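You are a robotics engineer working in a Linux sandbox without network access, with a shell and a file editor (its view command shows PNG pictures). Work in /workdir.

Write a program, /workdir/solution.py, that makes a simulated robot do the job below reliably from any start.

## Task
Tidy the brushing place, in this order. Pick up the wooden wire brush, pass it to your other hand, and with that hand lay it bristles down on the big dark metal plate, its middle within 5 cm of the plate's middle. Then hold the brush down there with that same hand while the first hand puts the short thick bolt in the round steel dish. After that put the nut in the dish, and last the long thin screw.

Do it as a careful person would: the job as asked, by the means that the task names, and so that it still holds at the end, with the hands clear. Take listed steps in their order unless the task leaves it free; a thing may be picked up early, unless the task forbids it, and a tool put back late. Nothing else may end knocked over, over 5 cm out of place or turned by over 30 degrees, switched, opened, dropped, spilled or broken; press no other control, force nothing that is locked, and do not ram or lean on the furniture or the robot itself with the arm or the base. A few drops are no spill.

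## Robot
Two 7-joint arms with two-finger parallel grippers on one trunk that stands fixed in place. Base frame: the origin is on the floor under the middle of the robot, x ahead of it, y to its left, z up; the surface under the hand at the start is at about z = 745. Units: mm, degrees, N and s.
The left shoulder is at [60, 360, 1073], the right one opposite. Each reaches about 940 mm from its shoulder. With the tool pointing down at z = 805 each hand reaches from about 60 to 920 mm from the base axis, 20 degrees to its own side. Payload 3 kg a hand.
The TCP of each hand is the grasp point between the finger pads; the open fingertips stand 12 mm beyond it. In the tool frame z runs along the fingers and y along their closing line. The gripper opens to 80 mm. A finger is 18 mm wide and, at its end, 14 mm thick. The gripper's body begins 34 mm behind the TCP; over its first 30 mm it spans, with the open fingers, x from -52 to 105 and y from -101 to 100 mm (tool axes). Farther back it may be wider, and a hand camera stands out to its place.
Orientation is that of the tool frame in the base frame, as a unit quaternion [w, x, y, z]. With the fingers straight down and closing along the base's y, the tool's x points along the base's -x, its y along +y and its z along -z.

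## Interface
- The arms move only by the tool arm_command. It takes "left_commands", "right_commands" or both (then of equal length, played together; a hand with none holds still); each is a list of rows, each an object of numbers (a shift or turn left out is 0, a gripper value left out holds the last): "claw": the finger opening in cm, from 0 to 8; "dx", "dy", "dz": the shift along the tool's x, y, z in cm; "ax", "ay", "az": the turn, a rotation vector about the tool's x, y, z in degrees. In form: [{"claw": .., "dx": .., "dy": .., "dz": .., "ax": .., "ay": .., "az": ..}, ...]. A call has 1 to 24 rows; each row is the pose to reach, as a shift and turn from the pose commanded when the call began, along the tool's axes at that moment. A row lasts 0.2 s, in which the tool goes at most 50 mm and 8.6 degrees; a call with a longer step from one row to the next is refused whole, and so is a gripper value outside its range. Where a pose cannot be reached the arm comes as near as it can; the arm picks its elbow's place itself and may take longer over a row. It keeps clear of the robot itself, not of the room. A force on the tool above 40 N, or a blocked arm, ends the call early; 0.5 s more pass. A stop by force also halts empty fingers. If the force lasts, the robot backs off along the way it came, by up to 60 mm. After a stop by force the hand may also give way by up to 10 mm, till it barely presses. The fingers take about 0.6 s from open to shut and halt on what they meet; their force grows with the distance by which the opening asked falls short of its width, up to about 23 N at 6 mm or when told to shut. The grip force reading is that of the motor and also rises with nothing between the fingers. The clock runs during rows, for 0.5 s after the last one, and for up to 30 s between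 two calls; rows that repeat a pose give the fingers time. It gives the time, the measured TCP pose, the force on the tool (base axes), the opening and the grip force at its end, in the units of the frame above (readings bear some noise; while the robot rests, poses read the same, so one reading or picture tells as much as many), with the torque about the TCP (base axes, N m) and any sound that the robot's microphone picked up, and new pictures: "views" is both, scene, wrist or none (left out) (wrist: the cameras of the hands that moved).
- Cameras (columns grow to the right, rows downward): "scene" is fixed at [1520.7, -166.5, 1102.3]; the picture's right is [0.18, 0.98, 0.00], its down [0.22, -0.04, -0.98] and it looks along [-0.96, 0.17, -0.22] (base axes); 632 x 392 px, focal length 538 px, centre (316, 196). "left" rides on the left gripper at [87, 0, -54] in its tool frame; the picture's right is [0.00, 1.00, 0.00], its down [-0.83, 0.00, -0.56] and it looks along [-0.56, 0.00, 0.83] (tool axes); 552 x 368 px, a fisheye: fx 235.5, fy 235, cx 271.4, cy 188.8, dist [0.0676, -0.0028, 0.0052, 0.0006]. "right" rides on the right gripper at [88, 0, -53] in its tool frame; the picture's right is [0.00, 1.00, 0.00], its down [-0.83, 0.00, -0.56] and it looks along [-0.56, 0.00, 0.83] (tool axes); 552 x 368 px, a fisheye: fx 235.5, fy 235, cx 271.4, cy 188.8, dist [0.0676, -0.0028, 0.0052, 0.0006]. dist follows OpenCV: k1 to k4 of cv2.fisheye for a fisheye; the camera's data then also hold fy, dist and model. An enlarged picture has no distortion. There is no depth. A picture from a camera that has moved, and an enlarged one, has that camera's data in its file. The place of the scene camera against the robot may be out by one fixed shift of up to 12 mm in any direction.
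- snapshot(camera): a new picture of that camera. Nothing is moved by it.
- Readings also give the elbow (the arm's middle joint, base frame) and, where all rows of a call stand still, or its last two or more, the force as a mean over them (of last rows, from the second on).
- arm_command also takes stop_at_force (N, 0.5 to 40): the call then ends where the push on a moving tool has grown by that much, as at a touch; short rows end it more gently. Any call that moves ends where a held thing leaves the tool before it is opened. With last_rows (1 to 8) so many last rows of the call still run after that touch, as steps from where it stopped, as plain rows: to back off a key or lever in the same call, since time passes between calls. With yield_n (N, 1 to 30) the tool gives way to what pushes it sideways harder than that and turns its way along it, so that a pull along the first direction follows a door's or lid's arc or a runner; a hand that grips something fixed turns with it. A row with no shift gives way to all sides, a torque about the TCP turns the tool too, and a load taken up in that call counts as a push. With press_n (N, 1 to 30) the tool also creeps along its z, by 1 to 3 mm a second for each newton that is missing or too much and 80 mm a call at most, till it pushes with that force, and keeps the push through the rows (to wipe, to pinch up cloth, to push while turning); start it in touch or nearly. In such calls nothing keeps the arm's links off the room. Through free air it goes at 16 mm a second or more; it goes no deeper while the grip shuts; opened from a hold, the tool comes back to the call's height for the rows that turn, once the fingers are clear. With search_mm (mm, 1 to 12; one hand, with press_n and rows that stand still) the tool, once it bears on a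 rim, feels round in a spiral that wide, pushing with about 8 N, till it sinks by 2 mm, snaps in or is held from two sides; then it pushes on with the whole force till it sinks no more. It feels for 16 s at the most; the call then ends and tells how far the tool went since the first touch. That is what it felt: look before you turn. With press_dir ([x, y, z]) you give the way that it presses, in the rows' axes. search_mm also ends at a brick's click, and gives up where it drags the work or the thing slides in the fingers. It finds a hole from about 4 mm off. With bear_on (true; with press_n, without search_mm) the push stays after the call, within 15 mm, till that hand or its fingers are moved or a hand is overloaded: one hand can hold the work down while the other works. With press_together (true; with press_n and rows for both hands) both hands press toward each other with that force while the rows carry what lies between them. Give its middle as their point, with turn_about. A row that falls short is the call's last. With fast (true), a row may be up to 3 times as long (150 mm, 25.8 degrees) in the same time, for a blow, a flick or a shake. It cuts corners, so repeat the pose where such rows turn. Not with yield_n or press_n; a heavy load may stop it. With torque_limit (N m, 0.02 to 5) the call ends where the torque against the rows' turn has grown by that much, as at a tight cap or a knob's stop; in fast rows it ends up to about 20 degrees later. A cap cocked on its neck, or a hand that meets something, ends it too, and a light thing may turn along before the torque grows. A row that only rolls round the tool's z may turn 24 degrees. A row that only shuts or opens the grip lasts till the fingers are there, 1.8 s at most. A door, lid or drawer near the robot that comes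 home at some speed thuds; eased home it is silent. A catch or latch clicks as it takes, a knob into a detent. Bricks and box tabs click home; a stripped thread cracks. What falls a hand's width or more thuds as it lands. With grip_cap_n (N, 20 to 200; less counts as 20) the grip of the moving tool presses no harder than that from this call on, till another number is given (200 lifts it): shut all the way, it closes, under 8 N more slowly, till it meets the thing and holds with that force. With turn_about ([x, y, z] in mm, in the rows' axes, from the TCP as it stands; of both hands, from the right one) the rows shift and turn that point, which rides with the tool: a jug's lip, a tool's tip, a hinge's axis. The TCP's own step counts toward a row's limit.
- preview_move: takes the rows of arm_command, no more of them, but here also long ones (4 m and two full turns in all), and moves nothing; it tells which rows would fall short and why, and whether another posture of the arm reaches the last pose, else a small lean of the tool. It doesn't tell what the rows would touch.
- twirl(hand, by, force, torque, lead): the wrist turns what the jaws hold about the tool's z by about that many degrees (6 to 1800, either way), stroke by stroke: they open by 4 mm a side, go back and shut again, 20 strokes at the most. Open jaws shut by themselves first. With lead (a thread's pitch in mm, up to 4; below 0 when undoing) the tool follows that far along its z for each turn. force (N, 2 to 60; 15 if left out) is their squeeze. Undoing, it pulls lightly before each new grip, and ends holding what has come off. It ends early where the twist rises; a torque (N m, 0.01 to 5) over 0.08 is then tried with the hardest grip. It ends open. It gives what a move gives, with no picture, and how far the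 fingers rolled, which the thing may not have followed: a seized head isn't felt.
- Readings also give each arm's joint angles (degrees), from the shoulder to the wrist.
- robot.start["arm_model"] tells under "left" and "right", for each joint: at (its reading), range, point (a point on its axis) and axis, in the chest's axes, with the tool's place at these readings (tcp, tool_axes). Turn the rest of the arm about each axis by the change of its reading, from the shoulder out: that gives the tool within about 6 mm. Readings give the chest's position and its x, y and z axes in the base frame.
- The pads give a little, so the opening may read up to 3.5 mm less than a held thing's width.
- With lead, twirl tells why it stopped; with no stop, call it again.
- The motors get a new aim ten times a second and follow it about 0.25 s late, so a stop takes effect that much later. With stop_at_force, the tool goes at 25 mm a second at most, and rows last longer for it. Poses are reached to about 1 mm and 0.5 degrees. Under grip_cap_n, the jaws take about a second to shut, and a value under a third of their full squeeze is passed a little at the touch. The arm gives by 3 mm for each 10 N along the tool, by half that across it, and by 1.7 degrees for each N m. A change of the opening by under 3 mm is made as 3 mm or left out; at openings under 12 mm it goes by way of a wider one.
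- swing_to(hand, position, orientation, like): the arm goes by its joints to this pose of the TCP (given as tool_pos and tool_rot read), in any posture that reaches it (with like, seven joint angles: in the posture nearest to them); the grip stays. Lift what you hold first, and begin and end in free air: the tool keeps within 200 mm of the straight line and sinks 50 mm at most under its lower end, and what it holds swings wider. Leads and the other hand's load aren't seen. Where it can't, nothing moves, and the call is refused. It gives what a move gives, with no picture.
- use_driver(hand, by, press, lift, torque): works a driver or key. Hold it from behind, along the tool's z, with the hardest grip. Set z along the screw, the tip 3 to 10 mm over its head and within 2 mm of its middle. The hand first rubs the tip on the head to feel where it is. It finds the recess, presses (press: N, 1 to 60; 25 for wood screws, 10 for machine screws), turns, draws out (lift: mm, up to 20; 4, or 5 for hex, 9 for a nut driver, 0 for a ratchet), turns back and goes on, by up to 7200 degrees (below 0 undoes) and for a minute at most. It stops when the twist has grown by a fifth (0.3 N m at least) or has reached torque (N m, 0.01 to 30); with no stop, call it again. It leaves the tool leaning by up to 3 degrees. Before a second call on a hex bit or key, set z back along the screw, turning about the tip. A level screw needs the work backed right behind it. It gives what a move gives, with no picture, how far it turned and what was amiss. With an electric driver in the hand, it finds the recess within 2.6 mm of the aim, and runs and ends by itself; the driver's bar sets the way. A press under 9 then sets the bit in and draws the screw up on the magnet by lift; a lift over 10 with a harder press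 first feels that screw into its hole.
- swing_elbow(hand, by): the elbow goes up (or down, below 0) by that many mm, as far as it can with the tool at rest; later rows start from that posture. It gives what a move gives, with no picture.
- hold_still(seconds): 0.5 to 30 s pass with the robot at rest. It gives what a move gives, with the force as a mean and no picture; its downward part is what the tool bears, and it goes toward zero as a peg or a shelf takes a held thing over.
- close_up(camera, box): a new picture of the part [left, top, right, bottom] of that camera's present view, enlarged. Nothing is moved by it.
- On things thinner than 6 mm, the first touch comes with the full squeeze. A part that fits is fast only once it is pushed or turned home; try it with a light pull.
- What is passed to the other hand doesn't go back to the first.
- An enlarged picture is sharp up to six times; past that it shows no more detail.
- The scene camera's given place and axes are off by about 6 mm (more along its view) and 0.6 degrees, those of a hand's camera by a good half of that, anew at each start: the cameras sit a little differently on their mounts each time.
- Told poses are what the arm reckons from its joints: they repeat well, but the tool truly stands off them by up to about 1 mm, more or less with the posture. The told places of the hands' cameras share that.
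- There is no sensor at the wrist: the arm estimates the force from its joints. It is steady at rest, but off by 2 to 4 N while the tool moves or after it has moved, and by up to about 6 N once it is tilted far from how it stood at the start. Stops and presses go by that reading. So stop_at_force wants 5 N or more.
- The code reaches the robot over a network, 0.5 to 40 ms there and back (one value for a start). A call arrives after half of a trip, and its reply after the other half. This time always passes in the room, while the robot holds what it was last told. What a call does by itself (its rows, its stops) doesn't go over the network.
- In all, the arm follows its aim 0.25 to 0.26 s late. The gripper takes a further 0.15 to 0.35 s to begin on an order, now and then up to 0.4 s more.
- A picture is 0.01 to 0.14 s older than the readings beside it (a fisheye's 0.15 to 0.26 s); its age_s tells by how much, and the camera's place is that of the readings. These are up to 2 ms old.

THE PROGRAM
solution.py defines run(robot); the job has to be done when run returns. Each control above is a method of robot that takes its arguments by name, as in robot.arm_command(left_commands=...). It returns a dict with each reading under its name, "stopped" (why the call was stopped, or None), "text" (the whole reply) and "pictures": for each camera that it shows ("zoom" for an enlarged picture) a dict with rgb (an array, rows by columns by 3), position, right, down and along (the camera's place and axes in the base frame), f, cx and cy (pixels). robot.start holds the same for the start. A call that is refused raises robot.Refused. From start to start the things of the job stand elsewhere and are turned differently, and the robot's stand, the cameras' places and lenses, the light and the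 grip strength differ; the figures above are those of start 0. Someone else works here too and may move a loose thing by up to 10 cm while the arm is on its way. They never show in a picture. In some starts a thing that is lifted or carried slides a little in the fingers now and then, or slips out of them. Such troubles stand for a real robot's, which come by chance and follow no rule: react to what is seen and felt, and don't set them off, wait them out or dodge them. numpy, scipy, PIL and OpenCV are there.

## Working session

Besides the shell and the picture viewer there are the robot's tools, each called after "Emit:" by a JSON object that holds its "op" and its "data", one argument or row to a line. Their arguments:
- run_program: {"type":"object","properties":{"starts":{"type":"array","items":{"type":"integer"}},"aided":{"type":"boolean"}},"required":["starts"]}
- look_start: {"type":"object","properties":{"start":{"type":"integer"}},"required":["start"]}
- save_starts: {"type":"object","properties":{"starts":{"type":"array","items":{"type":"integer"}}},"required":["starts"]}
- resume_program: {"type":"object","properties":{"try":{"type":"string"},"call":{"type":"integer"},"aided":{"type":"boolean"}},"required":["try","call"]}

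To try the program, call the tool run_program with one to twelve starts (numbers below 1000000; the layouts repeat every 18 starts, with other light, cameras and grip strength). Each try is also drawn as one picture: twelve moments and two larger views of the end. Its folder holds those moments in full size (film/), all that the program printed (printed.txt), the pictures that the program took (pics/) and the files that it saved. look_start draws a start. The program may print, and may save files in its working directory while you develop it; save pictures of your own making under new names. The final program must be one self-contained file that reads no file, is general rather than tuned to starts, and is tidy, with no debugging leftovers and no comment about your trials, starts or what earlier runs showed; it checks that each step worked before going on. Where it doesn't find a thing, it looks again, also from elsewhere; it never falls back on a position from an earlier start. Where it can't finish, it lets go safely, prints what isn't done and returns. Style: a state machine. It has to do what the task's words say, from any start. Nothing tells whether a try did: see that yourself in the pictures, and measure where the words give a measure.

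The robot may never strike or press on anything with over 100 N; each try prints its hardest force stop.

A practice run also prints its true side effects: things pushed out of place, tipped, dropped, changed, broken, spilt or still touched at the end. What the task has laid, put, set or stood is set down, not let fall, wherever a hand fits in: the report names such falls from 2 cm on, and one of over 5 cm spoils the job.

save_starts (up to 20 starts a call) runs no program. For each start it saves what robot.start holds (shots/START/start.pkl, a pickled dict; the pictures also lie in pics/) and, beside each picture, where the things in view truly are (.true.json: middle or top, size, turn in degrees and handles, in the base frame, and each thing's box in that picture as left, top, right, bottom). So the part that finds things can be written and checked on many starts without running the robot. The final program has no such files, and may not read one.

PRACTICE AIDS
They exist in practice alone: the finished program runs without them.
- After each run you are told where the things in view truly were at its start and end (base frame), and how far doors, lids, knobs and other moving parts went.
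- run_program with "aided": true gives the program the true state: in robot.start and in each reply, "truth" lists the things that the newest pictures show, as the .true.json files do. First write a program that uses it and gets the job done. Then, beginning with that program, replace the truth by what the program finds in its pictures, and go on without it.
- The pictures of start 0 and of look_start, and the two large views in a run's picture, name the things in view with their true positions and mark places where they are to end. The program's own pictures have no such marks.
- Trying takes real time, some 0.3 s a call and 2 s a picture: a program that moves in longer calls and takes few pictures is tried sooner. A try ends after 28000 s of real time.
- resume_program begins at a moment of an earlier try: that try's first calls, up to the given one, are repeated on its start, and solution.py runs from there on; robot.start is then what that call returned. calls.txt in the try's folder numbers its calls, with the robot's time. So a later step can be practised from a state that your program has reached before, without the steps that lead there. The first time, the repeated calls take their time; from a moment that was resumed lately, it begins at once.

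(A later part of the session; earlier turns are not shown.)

```bash
cd /workdir; wc -l src/*.py; cat dev/build.sh; cat dev/tail.py; cat dev/drop.py
```

```text
   86 src/a_head.py
  165 src/b_geom.py
  158 src/c_arm.py
  300 src/d_see.py
  544 src/e_job.py
 1253 total
#!/bin/bash
# build.sh [dev files...]: with no argument the final program
cd /workdir
if [ $# -eq 0 ]; then cat src/[a-e]_*.py | grep -v 'DEBUG\[' > solution.py; else cat src/[a-e]_*.py "$@" > solution.py; fi
python3 -m py_compile solution.py && wc -l solution.py


# ======== development logging
DEBUG={}
_LOG=open('log.txt','w')
np.set_printoptions(precision=1,suppress=True,linewidth=200)
def log(*a): _LOG.write(' '.join(str(x) for x in a)+'\n'); _LOG.flush()
NAMES={PLATE:'cast plate',DISH:'steel parts dish',BRUSH:'wire brush',BOLT:'short bolt',NUT:'steel nut',SCREW:'75 mm screw'}
TRUTH={}; NCALL=[0,0,0]; LINK=[]
def true_brush():
    t=TRUTH['wire brush']; c=np.array(t['centre']); h=np.array(t['handles'][0]); d=c-h
    if t['tilt']<45:
        pitch=math.degrees(math.asin(np.clip((h[2]-c[2]-13)/76,-1,1))); R=axes(t['yaw'],pitch,0)
    else:
        u=along(t['yaw']); R=axes(t['yaw'],0,np.sign(d@np.cross(UP,u))*t['tilt'])
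    return Pose(c+9.5*R[:,2],R)
def err(thing,p):
    t=TRUTH.get(NAMES[thing])
    if p is None: return 'NONE'
    s=f'{p.p} {p.angles}'
    if t is None: return s
    if thing is BRUSH:
        e=true_brush().inverse()@p; return s+f' ERR {e.p} {e.angles} tilt {t["tilt"]}'
    return s+f' ERR {(p.p-t["centre"])[:2]}'
_call=Link.call
def call(self,control,**kw):
    NCALL[:]=[0,control,self.readings.get(kw.get('hand','left')+'_joint angles')]; r=_call(self,control,**kw); LINK[:]=[self]
    for t in r.get('truth',[]): TRUTH[t['name']]=t
    if r.get('stopped'): log('     stop:',r['stopped'][:90],'F',r['left_wrist_force'],r['right_wrist_force'])
    if r.get('sound'): log('     sound:',r['sound'])
    return r
Link.call=call
_spot=Job.spot
def spot(self,hand,thing):
    DEBUG.clear(); p=_spot(self,hand,thing); x=''
    if 'grey' in DEBUG: x=f'{DEBUG["grey"]:.2f}'
    if 'brush' in DEBUG: x=f'{DEBUG["brush"][0]:.2f} {sorted(DEBUG["brush"][1])[::-1][:2]}'
    log('   spot',hand.side[0],thing.name,err(thing,p),x); return p
Job.spot=spot
def wrap(name,thing,key):
    f=globals()[name]
    def g(*a):
        p=f(*a); d=DEBUG.get(key); log('  ',name,err(thing,p),round(float(d[0] if isinstance(d,tuple) else d or 0),2)); return p
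    globals()[name]=g
wrap('find_brush_near',BRUSH,'near'); wrap('find_held_brush',BRUSH,'held'); wrap('find_dish',DISH,'grey')
_dc=dish_contents
def dish_contents(v,d):
    m=_dc(v,d); log('   contents',m.sum(),[int(c.sum()) for c,_,_ in DEBUG['contents'].patches(m,10)]); return m
_move=Arm.move
def move(self,*g,**k):
    try: return _move(self,*g,**k)
    except Trouble as e:
        log('   move failed',self.side,'goal',g[-1].p,g[-1].angles,'at',self.pose.p,self.pose.angles,'spare',round(self.spare(g[-1])),self.link.readings[self.side+'_joint angles']); raise
Arm.move=move
_touch=Arm.touch
def touch(self,*a,**k):
    r=_touch(self,*a,**k); log('   touch',self.side,None if r is None else round(r,1),self.pose.p,'w',self.opening); return r
Arm.touch=touch
def wrap_state(name):
    f=getattr(Job,name)
    def g(self):
        r=self.first.link.readings; log(f"{r['t']:.0f}s",name.upper(),'wR',r['right_grip_width'],'wL',r['left_grip_width'],'FL',r['left_wrist_force'],'brush',*( [TRUTH['wire brush'][k] for k in('centre','yaw','tilt')] if 'wire brush' in TRUTH else []))
        try: return f(self)
        except (Trouble,Stuck) as e: log('  !!',type(e).__name__,e); raise
    setattr(Job,name,g)
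for _s in State:
    if _s is not State.DONE: wrap_state(_s.name.lower())
_run=run
def run(robot):
    for t in robot.start.get('truth',[]): TRUTH[t['name']]=t
    _run(robot)
_park=Arm.park
def park(self):
    t=self.link.readings['t']; n=NCALL[0]; _park(self)
    if NCALL[1]=='swing_to': log('   swung',self.side,NCALL[2],'->',self.joints,round(self.link.readings['t']-t,1))
Arm.park=park


# ======== development: topple the brush on purpose
_carry_brush=Job.carry_brush; DROPS={}
def reaches(self,*goals):
    path=self.path(goals,step=60.0,turn=20.0)
    return 'fall short' not in self.link.call('preview_move',**{f'{self.side}_commands':self.rows(path[-24:])})['text']
def carry_brush(self,hand,goal):
    if 'rng' not in DROPS: DROPS['rng']=np.random.default_rng(int(abs(self.first.link.robot.start['left_tool_pos'][0]*1000+self.first.link.robot.start['right_tool_pos'][1]*10))+SEED)
    rng=DROPS['rng']
    if DROPS.get(hand.side,0)>=NDROP: return _carry_brush(self,hand,goal)
    DROPS[hand.side]=DROPS.get(hand.side,0)+1
    brush=hand.pose@self.hold.inverse(); z=BENCH_Z+85
    stops=[Pose(brush.p,axes(brush.heading)).raised_to(z)@self.hold,goal.raised_to(z)@self.hold]
    hand.carry(stops[0]); path=hand.path(stops[1:],25,6); at=path[int(rng.uniform(0,len(path)))]
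    hand.carry(at)
    for roll in rng.permutation([-36,36]):
        tilted=(at@self.hold.inverse())@Pose([0,0,0],axes(0,0,roll))@self.hold
        if reaches(hand,tilted) and self.bench.is_free(tilted.place(hand_points(60)),3): hand.follow(hand.path([tilted],25,6)); break
    log('  DROP',hand.side,hand.pose.p,hand.pose.angles)
    self.bench[BRUSH]=hand.pose@self.hold.inverse()
    hand.set_opening(56); hand.follow(hand.path([at.shifted(UP*60)],25,6))
    raise Trouble('dropped on purpose')
Job.carry_brush=carry_brush
Job.hold_down=lambda self: State.DONE
def look_truth(link):
    link.call('snapshot',camera='scene'); t=TRUTH['wire brush']; return t['tilt'],t['centre'],t['yaw']
def resulting(name):
    f=getattr(Job,name)
    def g(self):
        try: n=f(self)
        except Trouble as e: log('RESULT',name,'TROUBLE',str(e)[:60],look_truth(self.first.link)); raise
        log('RESULT',name,n.name,*(look_truth(self.first.link) if n is State.FIND_BRUSH else ())); return n
    setattr(Job,name,g)
for _n in ('turn_up','set_out','draw_nearer'): resulting(_n)
_carry=Arm.carry
def carry(self,*g):
    _carry(self,*g)
    if False: log('   flipped',self.pose.p,self.pose.angles,self.joints,look_truth(self.link))
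Arm.carry=carry
SEED=1; NDROP=1; MOST_TRIES=12
```

```bash
cd /workdir; cat src/a_head.py src/b_geom.py src/c_arm.py
```

```text
"""Tidy the brushing place with two arms.

The right hand picks up the wire brush and passes it to the left, which lays it
on the plate and holds it down while the right puts the bolt in the dish; the
nut and the screw follow. Everything is found with the hand cameras, looked at
again just before it is touched, and checked afterwards.

Lengths are in mm, angles in degrees and places in the base frame.
"""
import collections
import contextlib
import enum
import itertools
import math

import cv2
import numpy as np
from scipy import ndimage, optimize
from scipy.spatial.transform import Rotation

# ---------------------------------------------------------------- the things

Look = collections.namedtuple("Look", "distance slant")
Thing = collections.namedtuple("Thing", "name look")
PLATE = Thing("plate", Look(380, 16))
DISH = Thing("dish", Look(210, 32))  # seen more steeply, its floor mirrors the hand
BRUSH = Thing("brush", Look(320, 16))

Part = collections.namedtuple("Part", "name look length thickness seen_lengths dish_side")
BOLT = Part("bolt", Look(200, 16), 45, 8, (33, 60), 1)
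NUT = Part("nut", Look(200, 16), 15, 14, (9, 27), -1)
SCREW = Part("screw", Look(200, 16), 75, 5, (62, 92), 0)
PARTS = (BOLT, NUT, SCREW)

BENCH_Z = 745.0
PLATE_HALF, PLATE_Z = np.array([220.0, 145.0]), BENCH_Z + 16
DISH_RADIUS, DISH_RIM_Z = 75.0, BENCH_Z + 42
DISH_FLOOR_RADIUS, DISH_FLOOR_Z = 57.0, BENCH_Z + 14

# The brush's frame lies in its wood, halfway along: x towards the head, z away from the
# bristles. Its outline is a list of (x, half width); the handle slopes up a little.
BRUSH_OUTLINE = np.array([(-137, 3), (-133, 9), (-126, 11.6), (-60, 10.1), (-18, 9.3), (-9, 10),
                          (0, 12.2), (9, 14.3), (17, 15), (117, 15), (126, 11.5), (131, 4)])
WOOD_REDNESS = (0.07, 0.42)
BRISTLES = ((8, 124), (-11, 11), (-29.5, -6))
WOOD_HALF_THICKNESS, HANDLE_SLOPE, HEAD_WIDTH, ROLL_ON_SIDE = 6.4, 0.035, 30.0, 83.0
# Places along the brush. Only its head hangs level in a grip, so a pass uses the head's two ends.
HANDLE, THROAT, NECK, BALANCE, TIP, NOSE = -112.0, -18.0, 11.0, 50.0, 101.0, 131.0

# ----------------------------------------------------------------- the robot

SHOULDERS = {"left": np.array([60.0, 360.0, 1073.0]), "right": np.array([60.0, -360.0, 1073.0])}
REACH = 950.0
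WRIST_BEHIND_TCP, WRIST_OFFSET, WRIST_RADIUS, ARM_SPAN = 207.0, 88.0, 70.0, 708.0
# Heading of the tool's x against the arm's bearing with the last joint at mid range.
MID_HEADING = {"left": 135.0, "right": 225.0}
CAMERA_IN_TOOL, CAMERA_TILT = np.array([87.0, 0.0, -52.5]), 34.0
BODY_ROW = 330  # from this row on, a hand's camera shows the gripper's body
# Outline of a black finger pad, fully open, as the hand's camera sees it.
PAD_OUTLINE = np.array([(9, -49.7, 10), (9, -38.6, 10.1), (3, -40, 10.1), (3, -37.5, 8.3),
                        (-3, -38.5, 6.3), (-3, -39.4, 2.1), (-9, -41.1, 1.6), (-9, -41.4, -3),
                        (-9, -48.8, -3.3), (9, -48.8, -4)])
FULL_OPENING, HEAD_OPENING, HANDLE_OPENING = 80.0, 56.0, 40.0
GRIPPED_WIDTHS = {HEAD_OPENING: (25, 34), HANDLE_OPENING: (9, 27)}
TOUCH_N, HOLD_N = 7.0, 12.0

# ------------------------------------------------------------------- the job

TRAVEL_Z = BENCH_Z + 115
LOW_CARRY_Z, HIGH_CARRY_Z = BENCH_Z + 72, BENCH_Z + 92
PASS_PLACE = np.array([600.0, 0.0, BENCH_Z])
NEAREST_X = 380.0  # nothing is set down nearer to the robot than this
SEARCH_LOOK = Look(330, 16)
CENTRED = 35.0  # the brush is laid anew if it is seen farther than this from the plate's middle
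MOST_TRIES = 12

UP, LEVEL = np.array([0.0, 0.0, 1.0]), np.eye(3)


class Trouble(Exception):
    """A step did not work; the job lets go, looks again and retries."""


class Stuck(Exception):
    """The job cannot be finished."""


# ------------------------------------------------------------------ geometry

def along(heading):
    return np.array([math.cos(math.radians(heading)), math.sin(math.radians(heading)), 0.0])


def heading_of(vector):
    return math.degrees(math.atan2(vector[1], vector[0]))


def wrapped(angle):
    return (angle + 180.0) % 360.0 - 180.0


def at_height(point, z):
    return np.array([point[0], point[1], z], dtype=float)


def level_distance(a, b):
    return math.hypot(a[0] - b[0], a[1] - b[1])


def normalized(vectors):
    return vectors / (np.linalg.norm(vectors, axis=-1, keepdims=True) + 1e-9)


def axes(yaw, pitch=0.0, roll=0.0):
    """Axes whose x has this yaw, dips by the pitch, and about which they are rolled."""
    return Rotation.from_euler("ZYX", [yaw, pitch, roll], degrees=True).as_matrix()


def tool_axes(heading, lean=0.0):
    """A tool that points down, its camera towards the heading and leaning that way."""
    return axes(heading, 0.0, 180.0) @ axes(0.0, -lean)


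class Pose:
    """A frame: origin p and axes R."""

    def __init__(self, p, R):
        self.p, self.R = np.array(p, dtype=float), R

    def __matmul__(self, other):
        return Pose(self.place(other.p), self.R @ other.R)

    def inverse(self):
        return Pose(-self.R.T @ self.p, self.R.T)

    def place(self, points):
        return np.asarray(points, dtype=float) @ self.R.T + self.p

    def shifted(self, shift):
        return Pose(self.p + shift, self.R)

    def raised_to(self, z):
        return Pose(at_height(self.p, z), self.R)

    def backed(self, distance):
        return self.shifted(-distance * self.R[:, 2])

    def angle_to(self, other):
        return math.degrees(Rotation.from_matrix(self.R.T @ other.R).magnitude())

    @property
    def angles(self):
        return Rotation.from_matrix(self.R).as_euler("ZYX", degrees=True)

    @property
    def heading(self):
        return heading_of(self.R[:, 0])


def box_points(ranges, counts):
    lines = [np.linspace(low, high, count) for (low, high), count in zip(ranges, counts)]
    return np.stack(np.meshgrid(*lines), axis=-1).reshape(-1, 3)


def finger_points(opening):
    """Points on the finger at the tool's +y."""
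    inner = opening / 2
    return np.array([(x, inner + depth * (14 + 0.45 * max(0, -4 - z)), z)
                     for x in (-9, 0, 9) for depth in (0, 0.5, 1) for z in np.linspace(12, -34, 8)])


def hand_points(opening):
    """Points on the fingers, body and camera of a hand and round its wrist, in its tool frame."""
    finger = finger_points(opening)
    wrist = [along(turn) * (WRIST_OFFSET + WRIST_RADIUS) - UP * WRIST_BEHIND_TCP
             for turn in range(0, 360, 15)]
    return np.vstack([finger, finger * [1, -1, 1], wrist,
                      box_points(((-18, 18), (-100, 100), (-34, -34)), (3, 21, 1)),
                      box_points(((-30, 30), (-100, 100), (-64, -64)), (2, 11, 1)),
                      box_points(((-52, -30), (-16, 16), (-52, -52)), (3, 3, 1)),
                      box_points(((70, 105), (-18, 18), (-44, -44)), (4, 3, 1))])


def standing_on(pose, z, load=()):
    """The pose at the height where the fingertips, or points of their load, touch a level surface."""
    return pose.shifted(UP * (z - pose.place([*finger_points(0), *load])[:, 2].min()))


def wood_points(first, last):
    """Points on the brush's wood between two places along it, in the brush's frame."""
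    stations = np.r_[BRUSH_OUTLINE[:, 0], np.arange(-110, 110, 20)]
    return np.array([(x, side * (np.interp(x, *BRUSH_OUTLINE.T) - inset),
                      z * WOOD_HALF_THICKNESS - min(x, 0) * HANDLE_SLOPE)
                     for x in stations if first <= x <= last for side in (-1, 1)
                     for inset, z in ((1, -1), (0, -0.6), (0, 0), (3, 0.6), (7, 1))])


WOOD_PIECES = [wood_points(-140, -18), wood_points(-18, 17), wood_points(17, 140)]
BRISTLE_POINTS = box_points(BRISTLES, (8, 2, 2))
BRUSH_POINTS = np.vstack([*WOOD_PIECES, BRISTLE_POINTS])


def beyond_plate(points):
    """How far points in the plate's frame lie outside its outline."""
    return (np.abs(points[..., :2]) - PLATE_HALF).max(axis=-1)


def beyond_dish(points):
    """How far points in the dish's frame lie outside its rim."""
    return np.linalg.norm(points[..., :2], axis=-1) - DISH_RADIUS


def beyond_head(points):
    """How far points in the brush's frame lie outside its head with the bristles."""
    low, high = [0, -HEAD_WIDTH / 2, BRISTLES[2][0]], [NOSE, HEAD_WIDTH / 2, WOOD_HALF_THICKNESS]
    return np.maximum(low - points, points - high).max(axis=-1)


class Bench(dict):
    """The pose in which each thing was last seen."""

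    def floor(self, points, margin=0.0):
        """The height of the plate or of the bench under these points."""
        if PLATE not in self:
            return BENCH_Z
        over_plate = beyond_plate(self[PLATE].inverse().place(points)) < margin
        return np.where(over_plate, PLATE_Z, BENCH_Z)

    def grounded(self, brush):
        """The brush at the height where it just touches the plate or the bench."""
        points = brush.place(BRUSH_POINTS)
        return brush.shifted(UP * (self.floor(points) - points[:, 2]).max())

    def resting_brush(self, place, yaw, roll):
        """The brush as it comes to rest here, which may be across the plate's edge."""
        return min((self.grounded(Pose(place, axes(yaw, pitch, roll))) for pitch in range(-12, 13)),
                   key=lambda brush: brush.place([BALANCE, 0, 0])[2])

    def clearance(self, points, but=None):
        """The least gap between these points and the plate, the dish and the small parts."""
        gaps = [np.maximum(beyond(self[thing].inverse().place(points)), points[:, 2] - top)
                for thing, beyond, top in ((PLATE, beyond_plate, PLATE_Z), (DISH, beyond_dish, DISH_RIM_Z))]
        gaps += [(np.abs(self[part].inverse().place(points)) - [part.length / 2, 7, 8]).max(axis=1)
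                 for part in PARTS if part in self and part is not but]
        return np.min(gaps)

    def is_free(self, points, gap):
        """Whether these points keep so far from the things and from the bench itself."""
        return min(self.clearance(points), points[:, 2].min() - BENCH_Z) > gap



# -------------------------------------------------------------------- motion

class Link:
    """The robot and its newest readings."""

    def __init__(self, robot):
        self.robot, self.readings = robot, robot.start

    def call(self, control, **arguments):
        try:
            reply = getattr(self.robot, control)(**arguments)
        except self.robot.Refused as refusal:
            raise Trouble(f"{control} was refused: {refusal}") from refusal
        if "left_tool_pos" in reply:
            self.readings = reply
        return reply


class Arm:
    """One arm with its gripper."""

    def __init__(self, link, side):
        self.link, self.side, self.shoulder = link, side, SHOULDERS[side]
        self.outward = math.copysign(90.0, self.shoulder[1])
        self.usual_joints, self.picked_at = self.joints, None

    @property
    def joints(self):
        return np.array(self.link.readings[f"{self.side}_joint angles"])

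    @property
    def pose(self):
        w, x, y, z = self.link.readings[f"{self.side}_tool_rot"]
        return Pose(self.link.readings[f"{self.side}_tool_pos"],
                    Rotation.from_quat([x, y, z, w]).as_matrix())

    @property
    def opening(self):
        return self.link.readings[f"{self.side}_grip_width"]

    @property
    def upward_force(self):
        return self.link.readings[f"{self.side}_wrist_force"][2]

    @property
    def holding(self):
        return self.opening > 2 and self.link.readings[f"{self.side}_grasp_force"] > 8

    def bearing(self, point):
        return heading_of(point - self.shoulder)

    def twist(self, pose):
        """The tool's turn about the vertical, counted as the last joint has to go."""
        _, _, z, w = Rotation.from_matrix(pose.R @ tool_axes(0).T).as_quat()
        middle = self.bearing(pose.p) + MID_HEADING[self.side]
        return middle + wrapped(2 * math.degrees(math.atan2(z, w)) - middle)

    def spare(self, pose):
        """What is left of the arm's length (mm) or of its last joint's range (degrees) here."""
        wrist = pose.backed(WRIST_BEHIND_TCP).p - self.shoulder
        ahead = wrist @ pose.R[:, 2]
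        aside = np.linalg.norm(wrist - ahead * pose.R[:, 2]) - WRIST_OFFSET
        turn = self.twist(pose) - self.bearing(pose.p) - MID_HEADING[self.side]
        return min(ARM_SPAN - math.hypot(ahead, aside), 150 - abs(turn))

    def easiest(self, options, allowed=lambda pose: True):
        """Of pairs (cost, pose), the allowed pose in reach that is cheapest, strain included."""
        def total(option):
            cost, pose = option
            turn = self.twist(pose) - self.bearing(pose.p) - (180 + MID_HEADING[self.side]) / 2
            return cost + abs(turn) / 8 + max(0, 20 - self.spare(pose)) / 2

        return next((pose for _, pose in sorted(options, key=total)
                     if self.spare(pose) > 0 and allowed(pose)), None)

    def path(self, goals, step, turn):
        """Poses that lead through the goals in straight lines, in steps of at most this size."""
        def numbers(pose):
            twist = self.twist(pose)
            tilt = Rotation.from_matrix(axes(-twist) @ pose.R @ tool_axes(0).T)
            return np.r_[pose.p, twist, tilt.as_rotvec(degrees=True)]

        poses = []
        for start, end in itertools.pairwise(map(numbers, [self.pose, *goals])):
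            change = end - start
            count = max(np.linalg.norm(change[:3]) / step, np.linalg.norm(change[3:]) / turn, 1)
            for now in np.linspace(start, end, math.ceil(count) + 1)[1:]:
                tilt = Rotation.from_rotvec(now[4:], degrees=True).as_matrix()
                poses.append(Pose(now[:3], axes(now[3]) @ tilt @ tool_axes(0)))
        return poses

    def rows(self, poses, opening=None):
        origin, rows = self.pose.inverse(), []
        for pose in poses:
            seen = origin @ pose
            values = np.r_[seen.p / 10, Rotation.from_matrix(seen.R).as_rotvec(degrees=True)]
            rows.append(dict(zip(("dx", "dy", "dz", "ax", "ay", "az"), values.tolist())))
            if opening is not None:
                rows[-1]["claw"] = float(opening) / 10
        return rows

    def command(self, rows, **options):
        return self.link.call("arm_command", **{f"{self.side}_commands": rows}, **options)

    def follow(self, poses, opening=None, **options):
        """Go through the poses; gives the reason if the robot stopped on the way."""
        for first in range(0, len(poses), 20):
            stopped = self.command(self.rows(poses[first:first + 20], opening), **options)["stopped"]
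            if stopped:
                return stopped
        return None

    def move(self, *goals, step=40.0, turn=7.0, opening=None, slack=8.0, **options):
        """Go through the goals without touching anything, and end within the slack of the last."""
        stopped = self.follow(self.path(goals, step, turn), opening, **options)
        if stopped:
            raise Trouble(stopped.split(";")[0])
        if math.dist(self.pose.p, goals[-1].p) > slack or self.pose.angle_to(goals[-1]) > slack / 2:
            raise Trouble(f"the {self.side} arm fell short")

    def travel(self, goal, **options):
        """Go to the goal above everything on the bench."""
        corners = [pose.raised_to(TRAVEL_Z) for pose in (self.pose, goal) if pose.p[2] < TRAVEL_Z - 5]
        self.move(*corners, goal, **options)

    def park(self):
        """Go to the arm's own side, and back into its usual posture."""
        place = [430, 0, BENCH_Z + 255] + 420 * along(self.outward)
        self.travel(Pose(place, tool_axes(180)), slack=math.inf)
        if math.dist(self.pose.p, place) > 20 or np.abs(self.joints - self.usual_joints)[[1, 2, 4]].max() > 25:
            self.link.call("swing_to", hand=self.side, position=place.tolist(), orientation=[0, 0, 1, 0],
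                           like=self.usual_joints.tolist())

    def carry(self, *goals):
        self.move(*goals, step=25.0, turn=6.0)
        if not self.holding:
            raise Trouble(f"the {self.side} hand lost its load")

    def touch(self, contact, early, late):
        """Go to where a touch is expected, creeping from that much before to that much after it.

        Gives how far the tool stopped above the expected place, or None without a touch.
        """
        way = normalized(contact.p - self.pose.p)
        creep = [contact.shifted(way * past) for past in np.arange(-early, late + 1, 1.1)]
        stopped = self.follow(self.path(creep[:1], 5.0, 2.0) + creep[1:], stop_at_force=TOUCH_N)
        return self.pose.p[2] - contact.p[2] if stopped and "force" in stopped else None

    def set_opening(self, opening):
        self.command([{"claw": float(min(opening, FULL_OPENING)) / 10}] * 3)

    def put_back(self):
        """Set the load down where it was picked up, or else right here."""
        if self.picked_at is not None:
            z = max(HIGH_CARRY_Z, self.pose.p[2])
            self.follow(self.path([self.pose.raised_to(z), self.picked_at.raised_to(z)], 25, 6))
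        self.follow(self.path([standing_on(self.pose, BENCH_Z - 3)], 1.5, 2), stop_at_force=TOUCH_N)
```

```bash
cd /workdir; cat src/e_job.py
```

```text
# ------------------------------------------------------------------ planning

def head_grip(end, lean=None):
    """A hand on one end of the brush's head, leaning away from the other, in the brush's frame."""
    heading, usual_lean = (180, 14) if end < BALANCE else (0, 20)
    return Pose([end, 0, 0], tool_axes(heading, usual_lean if lean is None else lean))


def plan_head_grip(hand, bench):
    """The easiest grip on the brush's head, if the hand reaches one."""
    leans = {NECK: (14, 12, 16), TIP: (20, 17, 23, 26)}
    options = [(2 * rank, bench[BRUSH] @ head_grip(end, lean))
               for end in leans for rank, lean in enumerate(leans[end])]
    points = hand_points(HEAD_OPENING)
    return hand.easiest(options, lambda pose: bench.is_free(pose.place(points), 3))


def handle_grips(bench, brush, places, most_lean):
    """Pairs (cost, pose) of the grips at these places along the handle that meet nothing."""
    def is_clear(grip):
        points = grip.place(hand_points(HANDLE_OPENING))
        return bench.is_free(points + 7 * UP, 7.5) and beyond_head(brush.inverse().place(points)).min() > 4

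    grips = []
    for x, turn, lean in itertools.product(places, (0, 180), range(-most_lean, most_lean + 1, 5)):
        grip = Pose(brush.place([x, 0, -x * HANDLE_SLOPE]), tool_axes(brush.heading + turn, lean))
        lowest = standing_on(grip, bench.floor(grip.p) + 1)
        grips.append((abs(lean), grip.raised_to(max(grip.p[2], lowest.p[2]))))
    return [(cost, grip) for cost, grip in grips if is_clear(grip)]


def plan_pull(hand, bench):
    """A shift of the brush towards the middle of the hand's reach, and away from other things."""
    def cost(pull):
        gaps = [bench.clearance(points + pull * share) for share in (0, 0.3, 0.6, 1)]
        blocked = min(gaps) < min(gaps[0] - 1, 5)
        return 1000 * blocked + level_distance(bench[BRUSH].p + pull, middle) - 3 * min(gaps[-1], 50)

    points = bench[BRUSH].place(BRUSH_POINTS)
    middle = hand.shoulder + along(hand.bearing(PASS_PLACE)) * 550
    return min((along(heading) * 80 for heading in range(0, 360, 15)), key=cost)


def lies_ready(hand, bench, brush, spare=0):
    """Whether a brush lies along the arm on even ground, with room for its head to roll aside."""
    patch = box_points(((-10, NOSE + 10 + spare), (-45 - spare, 45 + spare), (0, 0)), (9, 7, 1))
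    points = Pose(at_height(brush.p, 0), axes(brush.heading)).place(patch)
    floor = bench.floor(points)
    return (abs(brush.R[:, 0] @ along(hand.bearing(brush.p))) > 0.8 and np.ptp(floor) == 0
            and points[:, 0].min() > NEAREST_X - spare and bench.clearance(points + UP * (floor[0] + 8)) > 4)


def plan_rolling(bench, brush, grip, way):
    """Poses that roll the brush on its nose; the hand is too wide to lie flat, so the handle rises."""
    nose = Pose([BRISTLES[0][1], 0, 0], LEVEL)
    (yaw, _, roll), hold, points = brush.angles, brush.inverse() @ grip, hand_points(20)
    rolling = []
    for turn in way * np.linspace(0, 75, 11)[1:]:
        place = (brush @ nose).p - along(yaw + 90) * math.radians(turn) * 24
        poses = (bench.grounded(Pose(place, axes(yaw, pitch, roll + turn)) @ nose.inverse()) @ hold
                 for pitch in range(4, 27))
        rolling.append(next((pose for pose in poses if bench.is_free(pose.place(points), 6)), None))
        if rolling[-1] is None:
            return None
    return rolling


def plan_sinking(bench, top):
    """Poses that turn the open hand back about its lower finger and lower the handle lying on that."""
    pad = Pose([0, math.copysign(FULL_OPENING / 2, -top.R[2, 1]), 0], LEVEL)
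    points, sinking = hand_points(FULL_OPENING), []
    for turn in np.linspace(6, 36, 6):
        R = Rotation.from_rotvec(turn * normalized(np.cross(UP, top.R[:, 2])), degrees=True).as_matrix()
        poses = (Pose(at_height((top @ pad).p, BENCH_Z + z), R @ top.R) @ pad.inverse()
                 for z in range(10, 300, 2))
        sinking.append(next(pose for pose in poses if bench.is_free(pose.place(points), 5)))
    return sinking


def plan_quarter_turn(hand, bench, brush):
    """The grip and the poses that roll a toppled brush towards its bristles, if there is room."""
    grips = [grip for _, grip in handle_grips(bench, brush, [HANDLE], 0)
             if grip.R[:, 0] @ along(hand.bearing(brush.p)) < 0]
    short_way = -math.copysign(1, brush.angles[2])
    ways = (short_way, -short_way) if brush.R[2, 2] < -0.7 else (short_way,)
    for grip, way in itertools.product(grips, ways):
        rolling = plan_rolling(bench, brush, grip, way)
        if rolling and min(map(hand.spare, [grip, *rolling])) > 10:
            return grip, rolling
    return None


def plan_set_out(hand, bench, hold):
    """The pose in which the hand sets a toppled brush down where it can be given a quarter turn."""
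    def serves(pose):
        brush = pose @ hold.inverse()
        return (lies_ready(hand, bench, brush, spare=15) and bench.is_free(pose.place(points) + 7 * UP, 7.5)
                and bench.clearance(brush.place(BRUSH_POINTS) + 6 * UP) > 5
                and plan_quarter_turn(hand, bench, brush))

    points, options, roll = hand_points(HANDLE_OPENING), [], bench[BRUSH].angles[2]
    for x, y, turn in itertools.product(range(440, 741, 30), range(-150, 391, 30), (0, 20, 160, 180, 200, 340)):
        place = np.array([x, 0, 0]) + along(hand.outward) * y
        brush = bench.grounded(Pose(place, axes(hand.bearing(place) + turn, 0, roll)))
        options.append((level_distance(place, bench[BRUSH].p) / 20, brush @ hold))
    return hand.easiest(options, serves)


def plan_press(hand, brush):
    """The pose in which the shut fingertips stand on the back of the brush's head, if in reach."""
    options = []
    for place, turn, lean in itertools.product((60, 45, 30), (0, 180), range(0, 25, 6)):
        top = brush.place([place, 0, WOOD_HALF_THICKNESS])
        pose = Pose(top, tool_axes(brush.heading + turn, lean)).backed(12)
        options.append((lean + (60 - place) / 3, standing_on(pose, top[2])))
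    return hand.easiest(options)


def plan_lay(hand, bench, hold):
    """The pose in which the hand stands the brush on the plate's middle and can then press it."""
    middle = bench[PLATE].p
    options = [(nearer, bench.grounded(Pose(middle - along(hand.bearing(middle)) * nearer, axes(yaw))) @ hold)
               for yaw in range(0, 360, 10) for nearer in (0, 10, 20)]
    options = [(cost + abs(wrapped(pose.heading - hand.outward)) / 6, pose) for cost, pose in options]
    return hand.easiest(options, lambda pose: plan_press(hand, pose @ hold.inverse()) is not None)


def plan_pinch(hand, bench, part):
    """The pose in which the open fingers stand on the bench on both sides of a small part."""
    place, points = bench[part], hand_points(part.thickness + 16)
    turns = range(0, 360, 15 if part is NUT else 180)
    shifts = [shift for shift in (0, -10, 10, -20, 20) if abs(shift) < part.length / 3]
    options = [(lean + abs(shift), standing_on(
        Pose(place.place([shift, 0, 0]), tool_axes(place.heading + turn, lean)).backed(8), BENCH_Z))
        for turn in turns for shift in shifts for lean in range(0, 25, 6)]
    return hand.easiest(options, lambda pose: bench.clearance(pose.place(points), but=part) > 2)


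def plan_in_dish(hand, place, z, load=((0, 0, 0),)):
    """The pose that brings the hand's load, given by its ends, down to a height over a place."""
    bearing, options = hand.bearing(place), []
    for lean, nearer in itertools.product(range(0, 31, 3), (0, 7, 14, 20)):
        R = tool_axes(bearing + 180, lean)
        pose = Pose(place - along(bearing) * nearer - R @ np.mean(load, axis=0), R)
        options.append((lean + nearer / 4, standing_on(pose, z, load)))
    pose = hand.easiest(options)
    if pose is None:
        raise Stuck("the dish is out of reach")
    return pose


# ------------------------------------------------------------------- the job

State = enum.Enum("State", """SURVEY FIND_BRUSH TURN_UP SET_OUT DRAW_NEARER GRIP_BRUSH PASS_BRUSH LAY_BRUSH
                              CHECK_BRUSH HOLD_DOWN FIND_PART NUDGE_DISH GRIP_PART PUT_PART CHECK_PART
                              RELEASE RECOVER DONE""")


class Job:
    """The state machine: each state is a method of the same name that returns the next state."""

    def __init__(self, robot):
        link = Link(robot)
        self.first, self.second = Hand(link, "right"), Hand(link, "left")
        self.bench = Bench()
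        self.hold = None  # the holding hand's pose in the frame of what it holds
        self.passed = self.laid = self.pressing = False
        self.parts_left = list(PARTS)
        self.dish_home = self.contents = None

    def run(self):
        state, tries = State.SURVEY, collections.Counter()
        while state is not State.DONE:
            attempt = state, self.passed, len(self.parts_left)
            tries[attempt] += 1
            if tries[attempt] > MOST_TRIES:
                raise Stuck(f"{state.name} was tried {MOST_TRIES} times")
            try:
                state = getattr(self, state.name.lower())()
            except Trouble as trouble:
                print(f"{state.name}: {trouble}")
                state = State.RECOVER

    def not_done(self):
        steps = [("passing the brush", self.passed), ("laying the brush on the plate", self.laid)]
        steps += [(f"putting the {part.name} in the dish", part not in self.parts_left) for part in PARTS]
        return [step for step, done in steps if not done]

    # ---- shared actions

    @property
    def brush_hand(self):
        return self.second if self.passed else self.first

    def spot(self, hand, thing):
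        """Look for a thing in a hand's newest view, and note the parts that the first hand reaches."""
        view = hand.last_view
        found = {thing: FINDERS[thing](view, self.bench)} if thing in FINDERS else {}
        if hand is self.first:
            found.update((part, pose) for part, pose in find_parts(view, self.bench).items()
                         if level_distance(pose.p, hand.shoulder) < REACH)
        self.bench.update((thing, pose) for thing, pose in found.items() if pose is not None)
        return found.get(thing)

    def locate(self, hand, thing):
        """See a thing from close by: where it was last seen or, failing that, after a search."""
        places = [np.array([x, 0, BENCH_Z]) + along(hand.outward) * y
                  for y in (180, -60, 420) for x in (400, 620, 840)]
        tour = [(place, SEARCH_LOOK) for place in places]
        if thing in self.bench:
            last = self.bench[thing].p
            tour.sort(key=lambda stop: level_distance(stop[0], last))
            tour[:0] = [(last, thing.look), (last, SEARCH_LOOK)]
        for place, look in tour:
            for _ in range(3):
                if self.pressing and level_distance(place, self.second.pose.p) < 150:
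                    break
                found = hand.look_at(place, look) and self.spot(hand, thing)
                if not found:
                    break
                if look == thing.look and level_distance(found.p, place) < 40:
                    return found
                place, look = found.p, thing.look
        raise Stuck(f"the {thing.name} was not found")

    def approach_brush(self, hand, pose, opening=HEAD_OPENING):
        """Hover before a pose on the brush and give it corrected by one more look from there."""
        brush = self.bench[BRUSH]
        hand.travel(pose.backed(45), opening=opening)
        seen = find_brush_near(hand.view(), brush)
        if seen is None:
            raise Trouble("the brush is no longer where it was seen")
        self.bench[BRUSH] = seen
        corrected = seen @ brush.inverse() @ pose
        return corrected if hand.spare(corrected) > 0 else pose

    def shut_on(self, hand, grip, opening):
        """Move the open fingers in along their length, shut them and check what they hold."""
        hand.move(grip.backed(25), step=15)
        hand.move(grip, stop_at_force=TOUCH_N + 2)
        hand.set_opening(0)
        least, most = GRIPPED_WIDTHS[opening]
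        if not (hand.holding and least < hand.opening < most):
            hand.set_opening(opening)
            raise Trouble(f"the {hand.side} hand missed the brush")
        hand.picked_at = hand.pose

    def take_brush(self, hand, grip, opening):
        self.shut_on(hand, self.approach_brush(hand, grip, opening), opening)
        self.hold = self.bench[BRUSH].inverse() @ hand.pose

    def carry_brush(self, hand, goal):
        """Carry the brush level to above the goal, no higher than the things on the way need."""
        brush = hand.pose @ self.hold.inverse()
        level = Pose(brush.p, axes(brush.heading - goal.heading) @ goal.R)
        for z in (LOW_CARRY_Z, HIGH_CARRY_Z):
            stops = [level.raised_to(z) @ self.hold, goal.raised_to(z) @ self.hold]
            brushes = [pose @ self.hold.inverse() for pose in hand.path(stops, 25, 6)]
            if all(self.bench.is_free(brush.place(BRUSH_POINTS), 18) for brush in brushes if brush.p[2] > z - 3):
                break
        try:
            hand.carry(*stops)
        finally:
            self.bench[BRUSH] = hand.pose @ self.hold.inverse()

    def let_go(self):
        """Put back whatever is held, and lift the hands off the bench; a press goes on."""
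        for hand in (self.first,) if self.pressing else (self.second, self.first):
            if hand.holding and not (hand is self.second and self.first.holding):
                hand.put_back()
            if hand.opening < 40:
                hand.set_opening(hand.opening + 16)
            if hand.pose.p[2] < TRAVEL_Z:
                hand.follow(hand.path([hand.pose.raised_to(TRAVEL_Z)], 15, 5))
            if hand is self.second:
                hand.park()

    # ---- the brush

    def survey(self):
        """Find the plate and the dish; the hand on the dish's side goes first."""
        hands = [self.first, self.second]
        for thing, hand in itertools.product(FINDERS, hands):
            self.spot(hand, thing)
        for hand in hands:
            hand.park()
        for thing, usual in ((PLATE, self.second), (DISH, self.first)):
            hand = usual if thing not in self.bench else min(
                hands, key=lambda hand: level_distance(hand.shoulder, self.bench[thing].p))
            self.locate(hand, thing)
        self.dish_home = self.bench[DISH].p
        self.contents = dish_contents(hand.last_view, self.bench[DISH])
        if self.bench[DISH].p[1] > self.bench[PLATE].p[1]:
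            self.first, self.second = sorted(hands, key=lambda hand: -hand.outward)
        self.second.park()
        return State.FIND_BRUSH

    def find_brush(self):
        self.laid = False
        self.first.park()
        self.second.park()
        brush = self.locate(self.brush_hand, BRUSH)
        return State.GRIP_BRUSH if brush.R[2, 2] > 0.7 else State.TURN_UP

    def turn_up(self):
        """Give a toppled brush a quarter turn towards its bristles."""
        hand, brush = self.brush_hand, self.bench[BRUSH]
        turn = lies_ready(hand, self.bench, brush) and plan_quarter_turn(hand, self.bench, brush)
        if not turn:
            return State.SET_OUT
        grip, rolling = turn
        self.take_brush(hand, grip, HANDLE_OPENING)
        hand.move(*rolling, step=12, turn=4)
        hand.command([{"claw": opening / 10} for opening in range(24, 81, 8)])
        sinking = plan_sinking(self.bench, rolling[-1])
        aside = sinking[-1].shifted(rolling[-1].R[:, 2] * [-30, -30, 0])
        hand.move(*sinking, aside, aside.shifted(90 * UP), step=8, turn=3)
        return State.FIND_BRUSH

    def set_out(self):
        """Carry a toppled brush to where it can be turned up."""
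        hand, brush = self.brush_hand, self.bench[BRUSH]
        grip = hand.easiest(handle_grips(self.bench, brush, [THROAT], 25))
        contact = grip and plan_set_out(hand, self.bench, brush.inverse() @ grip)
        if contact is None:
            return State.DRAW_NEARER
        self.take_brush(hand, grip, HANDLE_OPENING)
        self.carry_brush(hand, contact @ self.hold.inverse())
        hand.touch(contact, early=9, late=3)
        hand.set_opening(HANDLE_OPENING)
        return State.FIND_BRUSH

    def draw_nearer(self):
        """Pull the brush by its handle to where the arm has more room."""
        hand = self.brush_hand
        grip = hand.easiest(handle_grips(self.bench, self.bench[BRUSH], (THROAT, -50, -80, HANDLE), 35))
        if grip is None:
            raise Stuck("the brush is out of reach")
        self.take_brush(hand, grip, HANDLE_OPENING)
        hand.move(hand.pose.shifted(plan_pull(hand, self.bench) + UP * 2), step=5, stop_at_force=TOUCH_N + 2)
        hand.set_opening(HANDLE_OPENING)
        self.bench[BRUSH] = hand.pose @ self.hold.inverse()
        return State.FIND_BRUSH

    def grip_brush(self):
        hand = self.brush_hand
        grip = plan_head_grip(hand, self.bench)
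        if grip is None:
            return State.DRAW_NEARER
        self.take_brush(hand, grip, HEAD_OPENING)
        return State.LAY_BRUSH if self.passed else State.PASS_BRUSH

    def pass_brush(self):
        """Hold the brush across in front of the robot; the other hand takes the head's free end."""
        giver, taker = self.first, self.second
        held, free = (NECK, TIP) if self.hold.p[0] < BALANCE else (TIP, NECK)
        across = Pose(PASS_PLACE, axes(giver.outward - head_grip(held).heading))
        self.carry_brush(giver, across @ Pose([-(NECK + TIP) / 2, 0, 0], LEVEL))

        beside = self.bench[BRUSH].place([free, 0, 75]) + along(taker.outward) * 25 - [130, 0, 0]
        taker.travel(Pose(beside, tool_axes(taker.outward)), opening=FULL_OPENING, slack=40)
        brush = find_held_brush(taker.view(), self.bench[BRUSH], held, free)
        if brush is None or not giver.holding:
            raise Trouble(f"the brush is not seen in the {giver.side} hand")
        grip = brush @ head_grip(free)
        taker.move(grip.backed(60), opening=HEAD_OPENING)
        self.shut_on(taker, grip, HEAD_OPENING)

        self.passed, self.hold, taker.picked_at = True, brush.inverse() @ taker.pose, None
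        giver.set_opening(HEAD_OPENING)
        giver.move(giver.pose.backed(60), step=15)
        giver.park()
        if not taker.holding:
            raise Trouble(f"the {taker.side} hand lost the brush")
        return State.LAY_BRUSH

    def lay_brush(self):
        hand = self.second
        contact = plan_lay(hand, self.bench, self.hold)
        if contact is None:
            raise Stuck("the plate is out of reach")
        self.carry_brush(hand, contact @ self.hold.inverse())
        above = hand.touch(contact, early=9, late=12)
        if above is None or above > 20 or not hand.holding:
            raise Trouble("the brush did not meet the plate")
        hand.set_opening(HEAD_OPENING)
        hand.move(hand.pose.backed(50), step=15)
        self.laid = True
        return State.CHECK_BRUSH

    def check_brush(self):
        plate, brush = self.locate(self.second, PLATE), self.locate(self.second, BRUSH)
        if brush.R[2, 2] < 0.98 or level_distance(brush.p, plate.p) > CENTRED:
            print("The brush does not stand in the plate's middle.")
            return State.FIND_BRUSH
        if BOLT in self.parts_left:
            return State.HOLD_DOWN
        self.second.park()
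        return State.FIND_PART if self.parts_left else State.DONE

    def hold_down(self):
        hand = self.second
        contact = plan_press(hand, self.bench[BRUSH])
        if contact is None:
            return State.FIND_BRUSH
        contact = self.approach_brush(hand, contact)
        hand.move(contact.shifted(UP * 20), opening=0)
        hand.set_opening(0)
        above = hand.touch(contact, early=5, late=8)
        if above is None or above > 8:
            raise Trouble("the fingers did not meet the brush's back")
        self.pressing = True
        self.keep_pressing()
        return State.FIND_PART

    def keep_pressing(self):
        """See to it that the brush is pressed down, if this is the time for that."""
        hand = self.second
        if self.pressing and hand.upward_force < HOLD_N - 4:
            hand.command([{}] * 5, press_n=HOLD_N, press_dir=(-UP @ hand.pose.R).tolist(), bear_on=True)
            if hand.upward_force < HOLD_N / 2 or hand.pose.p[2] < self.bench[BRUSH].p[2] + 8:
                self.pressing = False
                raise Trouble("the brush is not held down")

    def release(self):
        self.pressing = False
        self.second.move(self.second.pose.shifted(UP * 35), step=8, slack=20)
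        self.second.park()
        return State.FIND_PART

    # ---- the small parts

    def find_part(self):
        self.locate(self.first, self.parts_left[0])
        return State.GRIP_PART

    def nudge_dish(self):
        """Push the dish from within, a little way off a part that lies under its rim."""
        hand, dish, part = self.first, self.bench[DISH], self.parts_left[0]
        away = normalized(at_height(dish.p - self.bench[part].p, 0))
        room = 44 - level_distance(dish.p, self.dish_home)
        if level_distance(dish.p, self.bench[part].p) > DISH_RADIUS + 50 or room < 10:
            raise Stuck(f"the {part.name} cannot be gripped where it lies")
        end = plan_in_dish(hand, dish.p + away * (55 + min(room, 30)), DISH_RIM_Z - 12)
        start = Pose(at_height(dish.p + away * 30, end.p[2]), end.R)
        hand.travel(start.raised_to(TRAVEL_Z), opening=0)
        hand.move(start, end, step=6, stop_at_force=TOUCH_N + 5)
        hand.move(end.shifted(-15 * away), step=8)
        self.locate(hand, DISH)
        return State.FIND_PART

    def grip_part(self):
        hand, part = self.first, self.parts_left[0]
        place, pinch = self.bench[part], plan_pinch(hand, self.bench, part)
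        if pinch is None:
            return State.NUDGE_DISH
        hand.travel(pinch.shifted(UP * 40), opening=45)
        hand.view()
        seen = self.spot(hand, part)
        if seen is None or level_distance(seen.p, place.p) > 10:
            raise Trouble(f"the {part.name} is no longer where it was seen")
        pinch = plan_pinch(hand, self.bench, part) or pinch
        self.keep_pressing()
        hand.move(pinch.shifted(UP * 20), opening=part.thickness + 16)
        above = hand.touch(pinch, early=5, late=5)
        if above is None or above > 4:
            raise Trouble(f"the fingers did not reach the bench beside the {part.name}")
        hand.move(hand.pose.shifted(UP))
        hand.set_opening(0)
        if not (hand.holding and abs(hand.opening - part.thickness) < 4):
            hand.set_opening(hand.opening + 16)
            raise Trouble(f"the {part.name} was missed")
        self.hold, hand.picked_at = seen.inverse() @ hand.pose, hand.pose
        return State.PUT_PART

    def put_part(self):
        hand, part = self.first, self.parts_left[0]
        load = self.hold.inverse().place([(side * part.length / 2, 0, -3) for side in (-1, 1)])
        try:
            hand.carry(standing_on(hand.pose, DISH_RIM_Z + 8, load))
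            for _ in range(3):
                dish = self.bench[DISH]
                place = dish.p + along(hand.bearing(dish.p) + 90) * 28 * part.dish_side
                contact = plan_in_dish(hand, place, DISH_FLOOR_Z, load)
                hand.carry(standing_on(contact, DISH_RIM_Z + 8, load))
                seen = find_dish(hand.view(), self.bench)
                if seen and level_distance(seen.p, dish.p) < 10:
                    break
                self.locate(hand, DISH)
            self.keep_pressing()
            # A leaning hand's load meets the floor first, and may swing level in the fingers.
            dip = contact.p[2] - standing_on(contact, DISH_FLOOR_Z).p[2]
            above = hand.touch(contact, early=6, late=6 + dip)
            if above is None or above > 16:
                raise Trouble("the fingers did not reach the dish's floor")
        finally:
            self.bench[part] = Pose(at_height(hand.pose.p, BENCH_Z), LEVEL)
        hand.set_opening(hand.opening + 10)
        hand.move(hand.pose.shifted(UP * 30), step=10)
        return State.CHECK_PART

    def check_part(self):
        """The part is in the dish once that shows more black than before, from one of two places."""
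        hand, part = self.first, self.parts_left[0]
        dish = self.locate(hand, DISH)
        contents = dish_contents(hand.last_view, dish)
        if not has_gained(contents, self.contents, part):
            view = hand.look_at(dish.p - along(hand.outward) * 70, DISH.look)
            contents = dish_contents(view or hand.last_view, dish)
        if not has_gained(contents, self.contents, part):
            return State.FIND_PART
        self.contents = contents
        self.bench.pop(self.parts_left.pop(0))
        if self.pressing:
            return State.RELEASE
        return State.FIND_PART if self.parts_left else State.CHECK_BRUSH

    def recover(self):
        """Let go, and take the job up again where it stands."""
        self.let_go()
        if self.dish_home is None:
            return State.SURVEY
        if not self.laid:
            return State.FIND_BRUSH
        if not self.parts_left or BOLT in self.parts_left and not self.pressing:
            return State.CHECK_BRUSH
        return State.CHECK_PART


def run(robot):
    job = Job(robot)
    try:
        job.run()
    except Stuck as reason:
        job.pressing = False
        with contextlib.suppress(Trouble):
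            job.let_go()
            job.first.park()
            job.second.park()
        print(f"Stopped because {reason}. Not done: {', '.join(job.not_done()) or 'the last check'}.")
    else:
        print("The brush stands on the plate; the bolt, the nut and the screw lie in the dish.")
```

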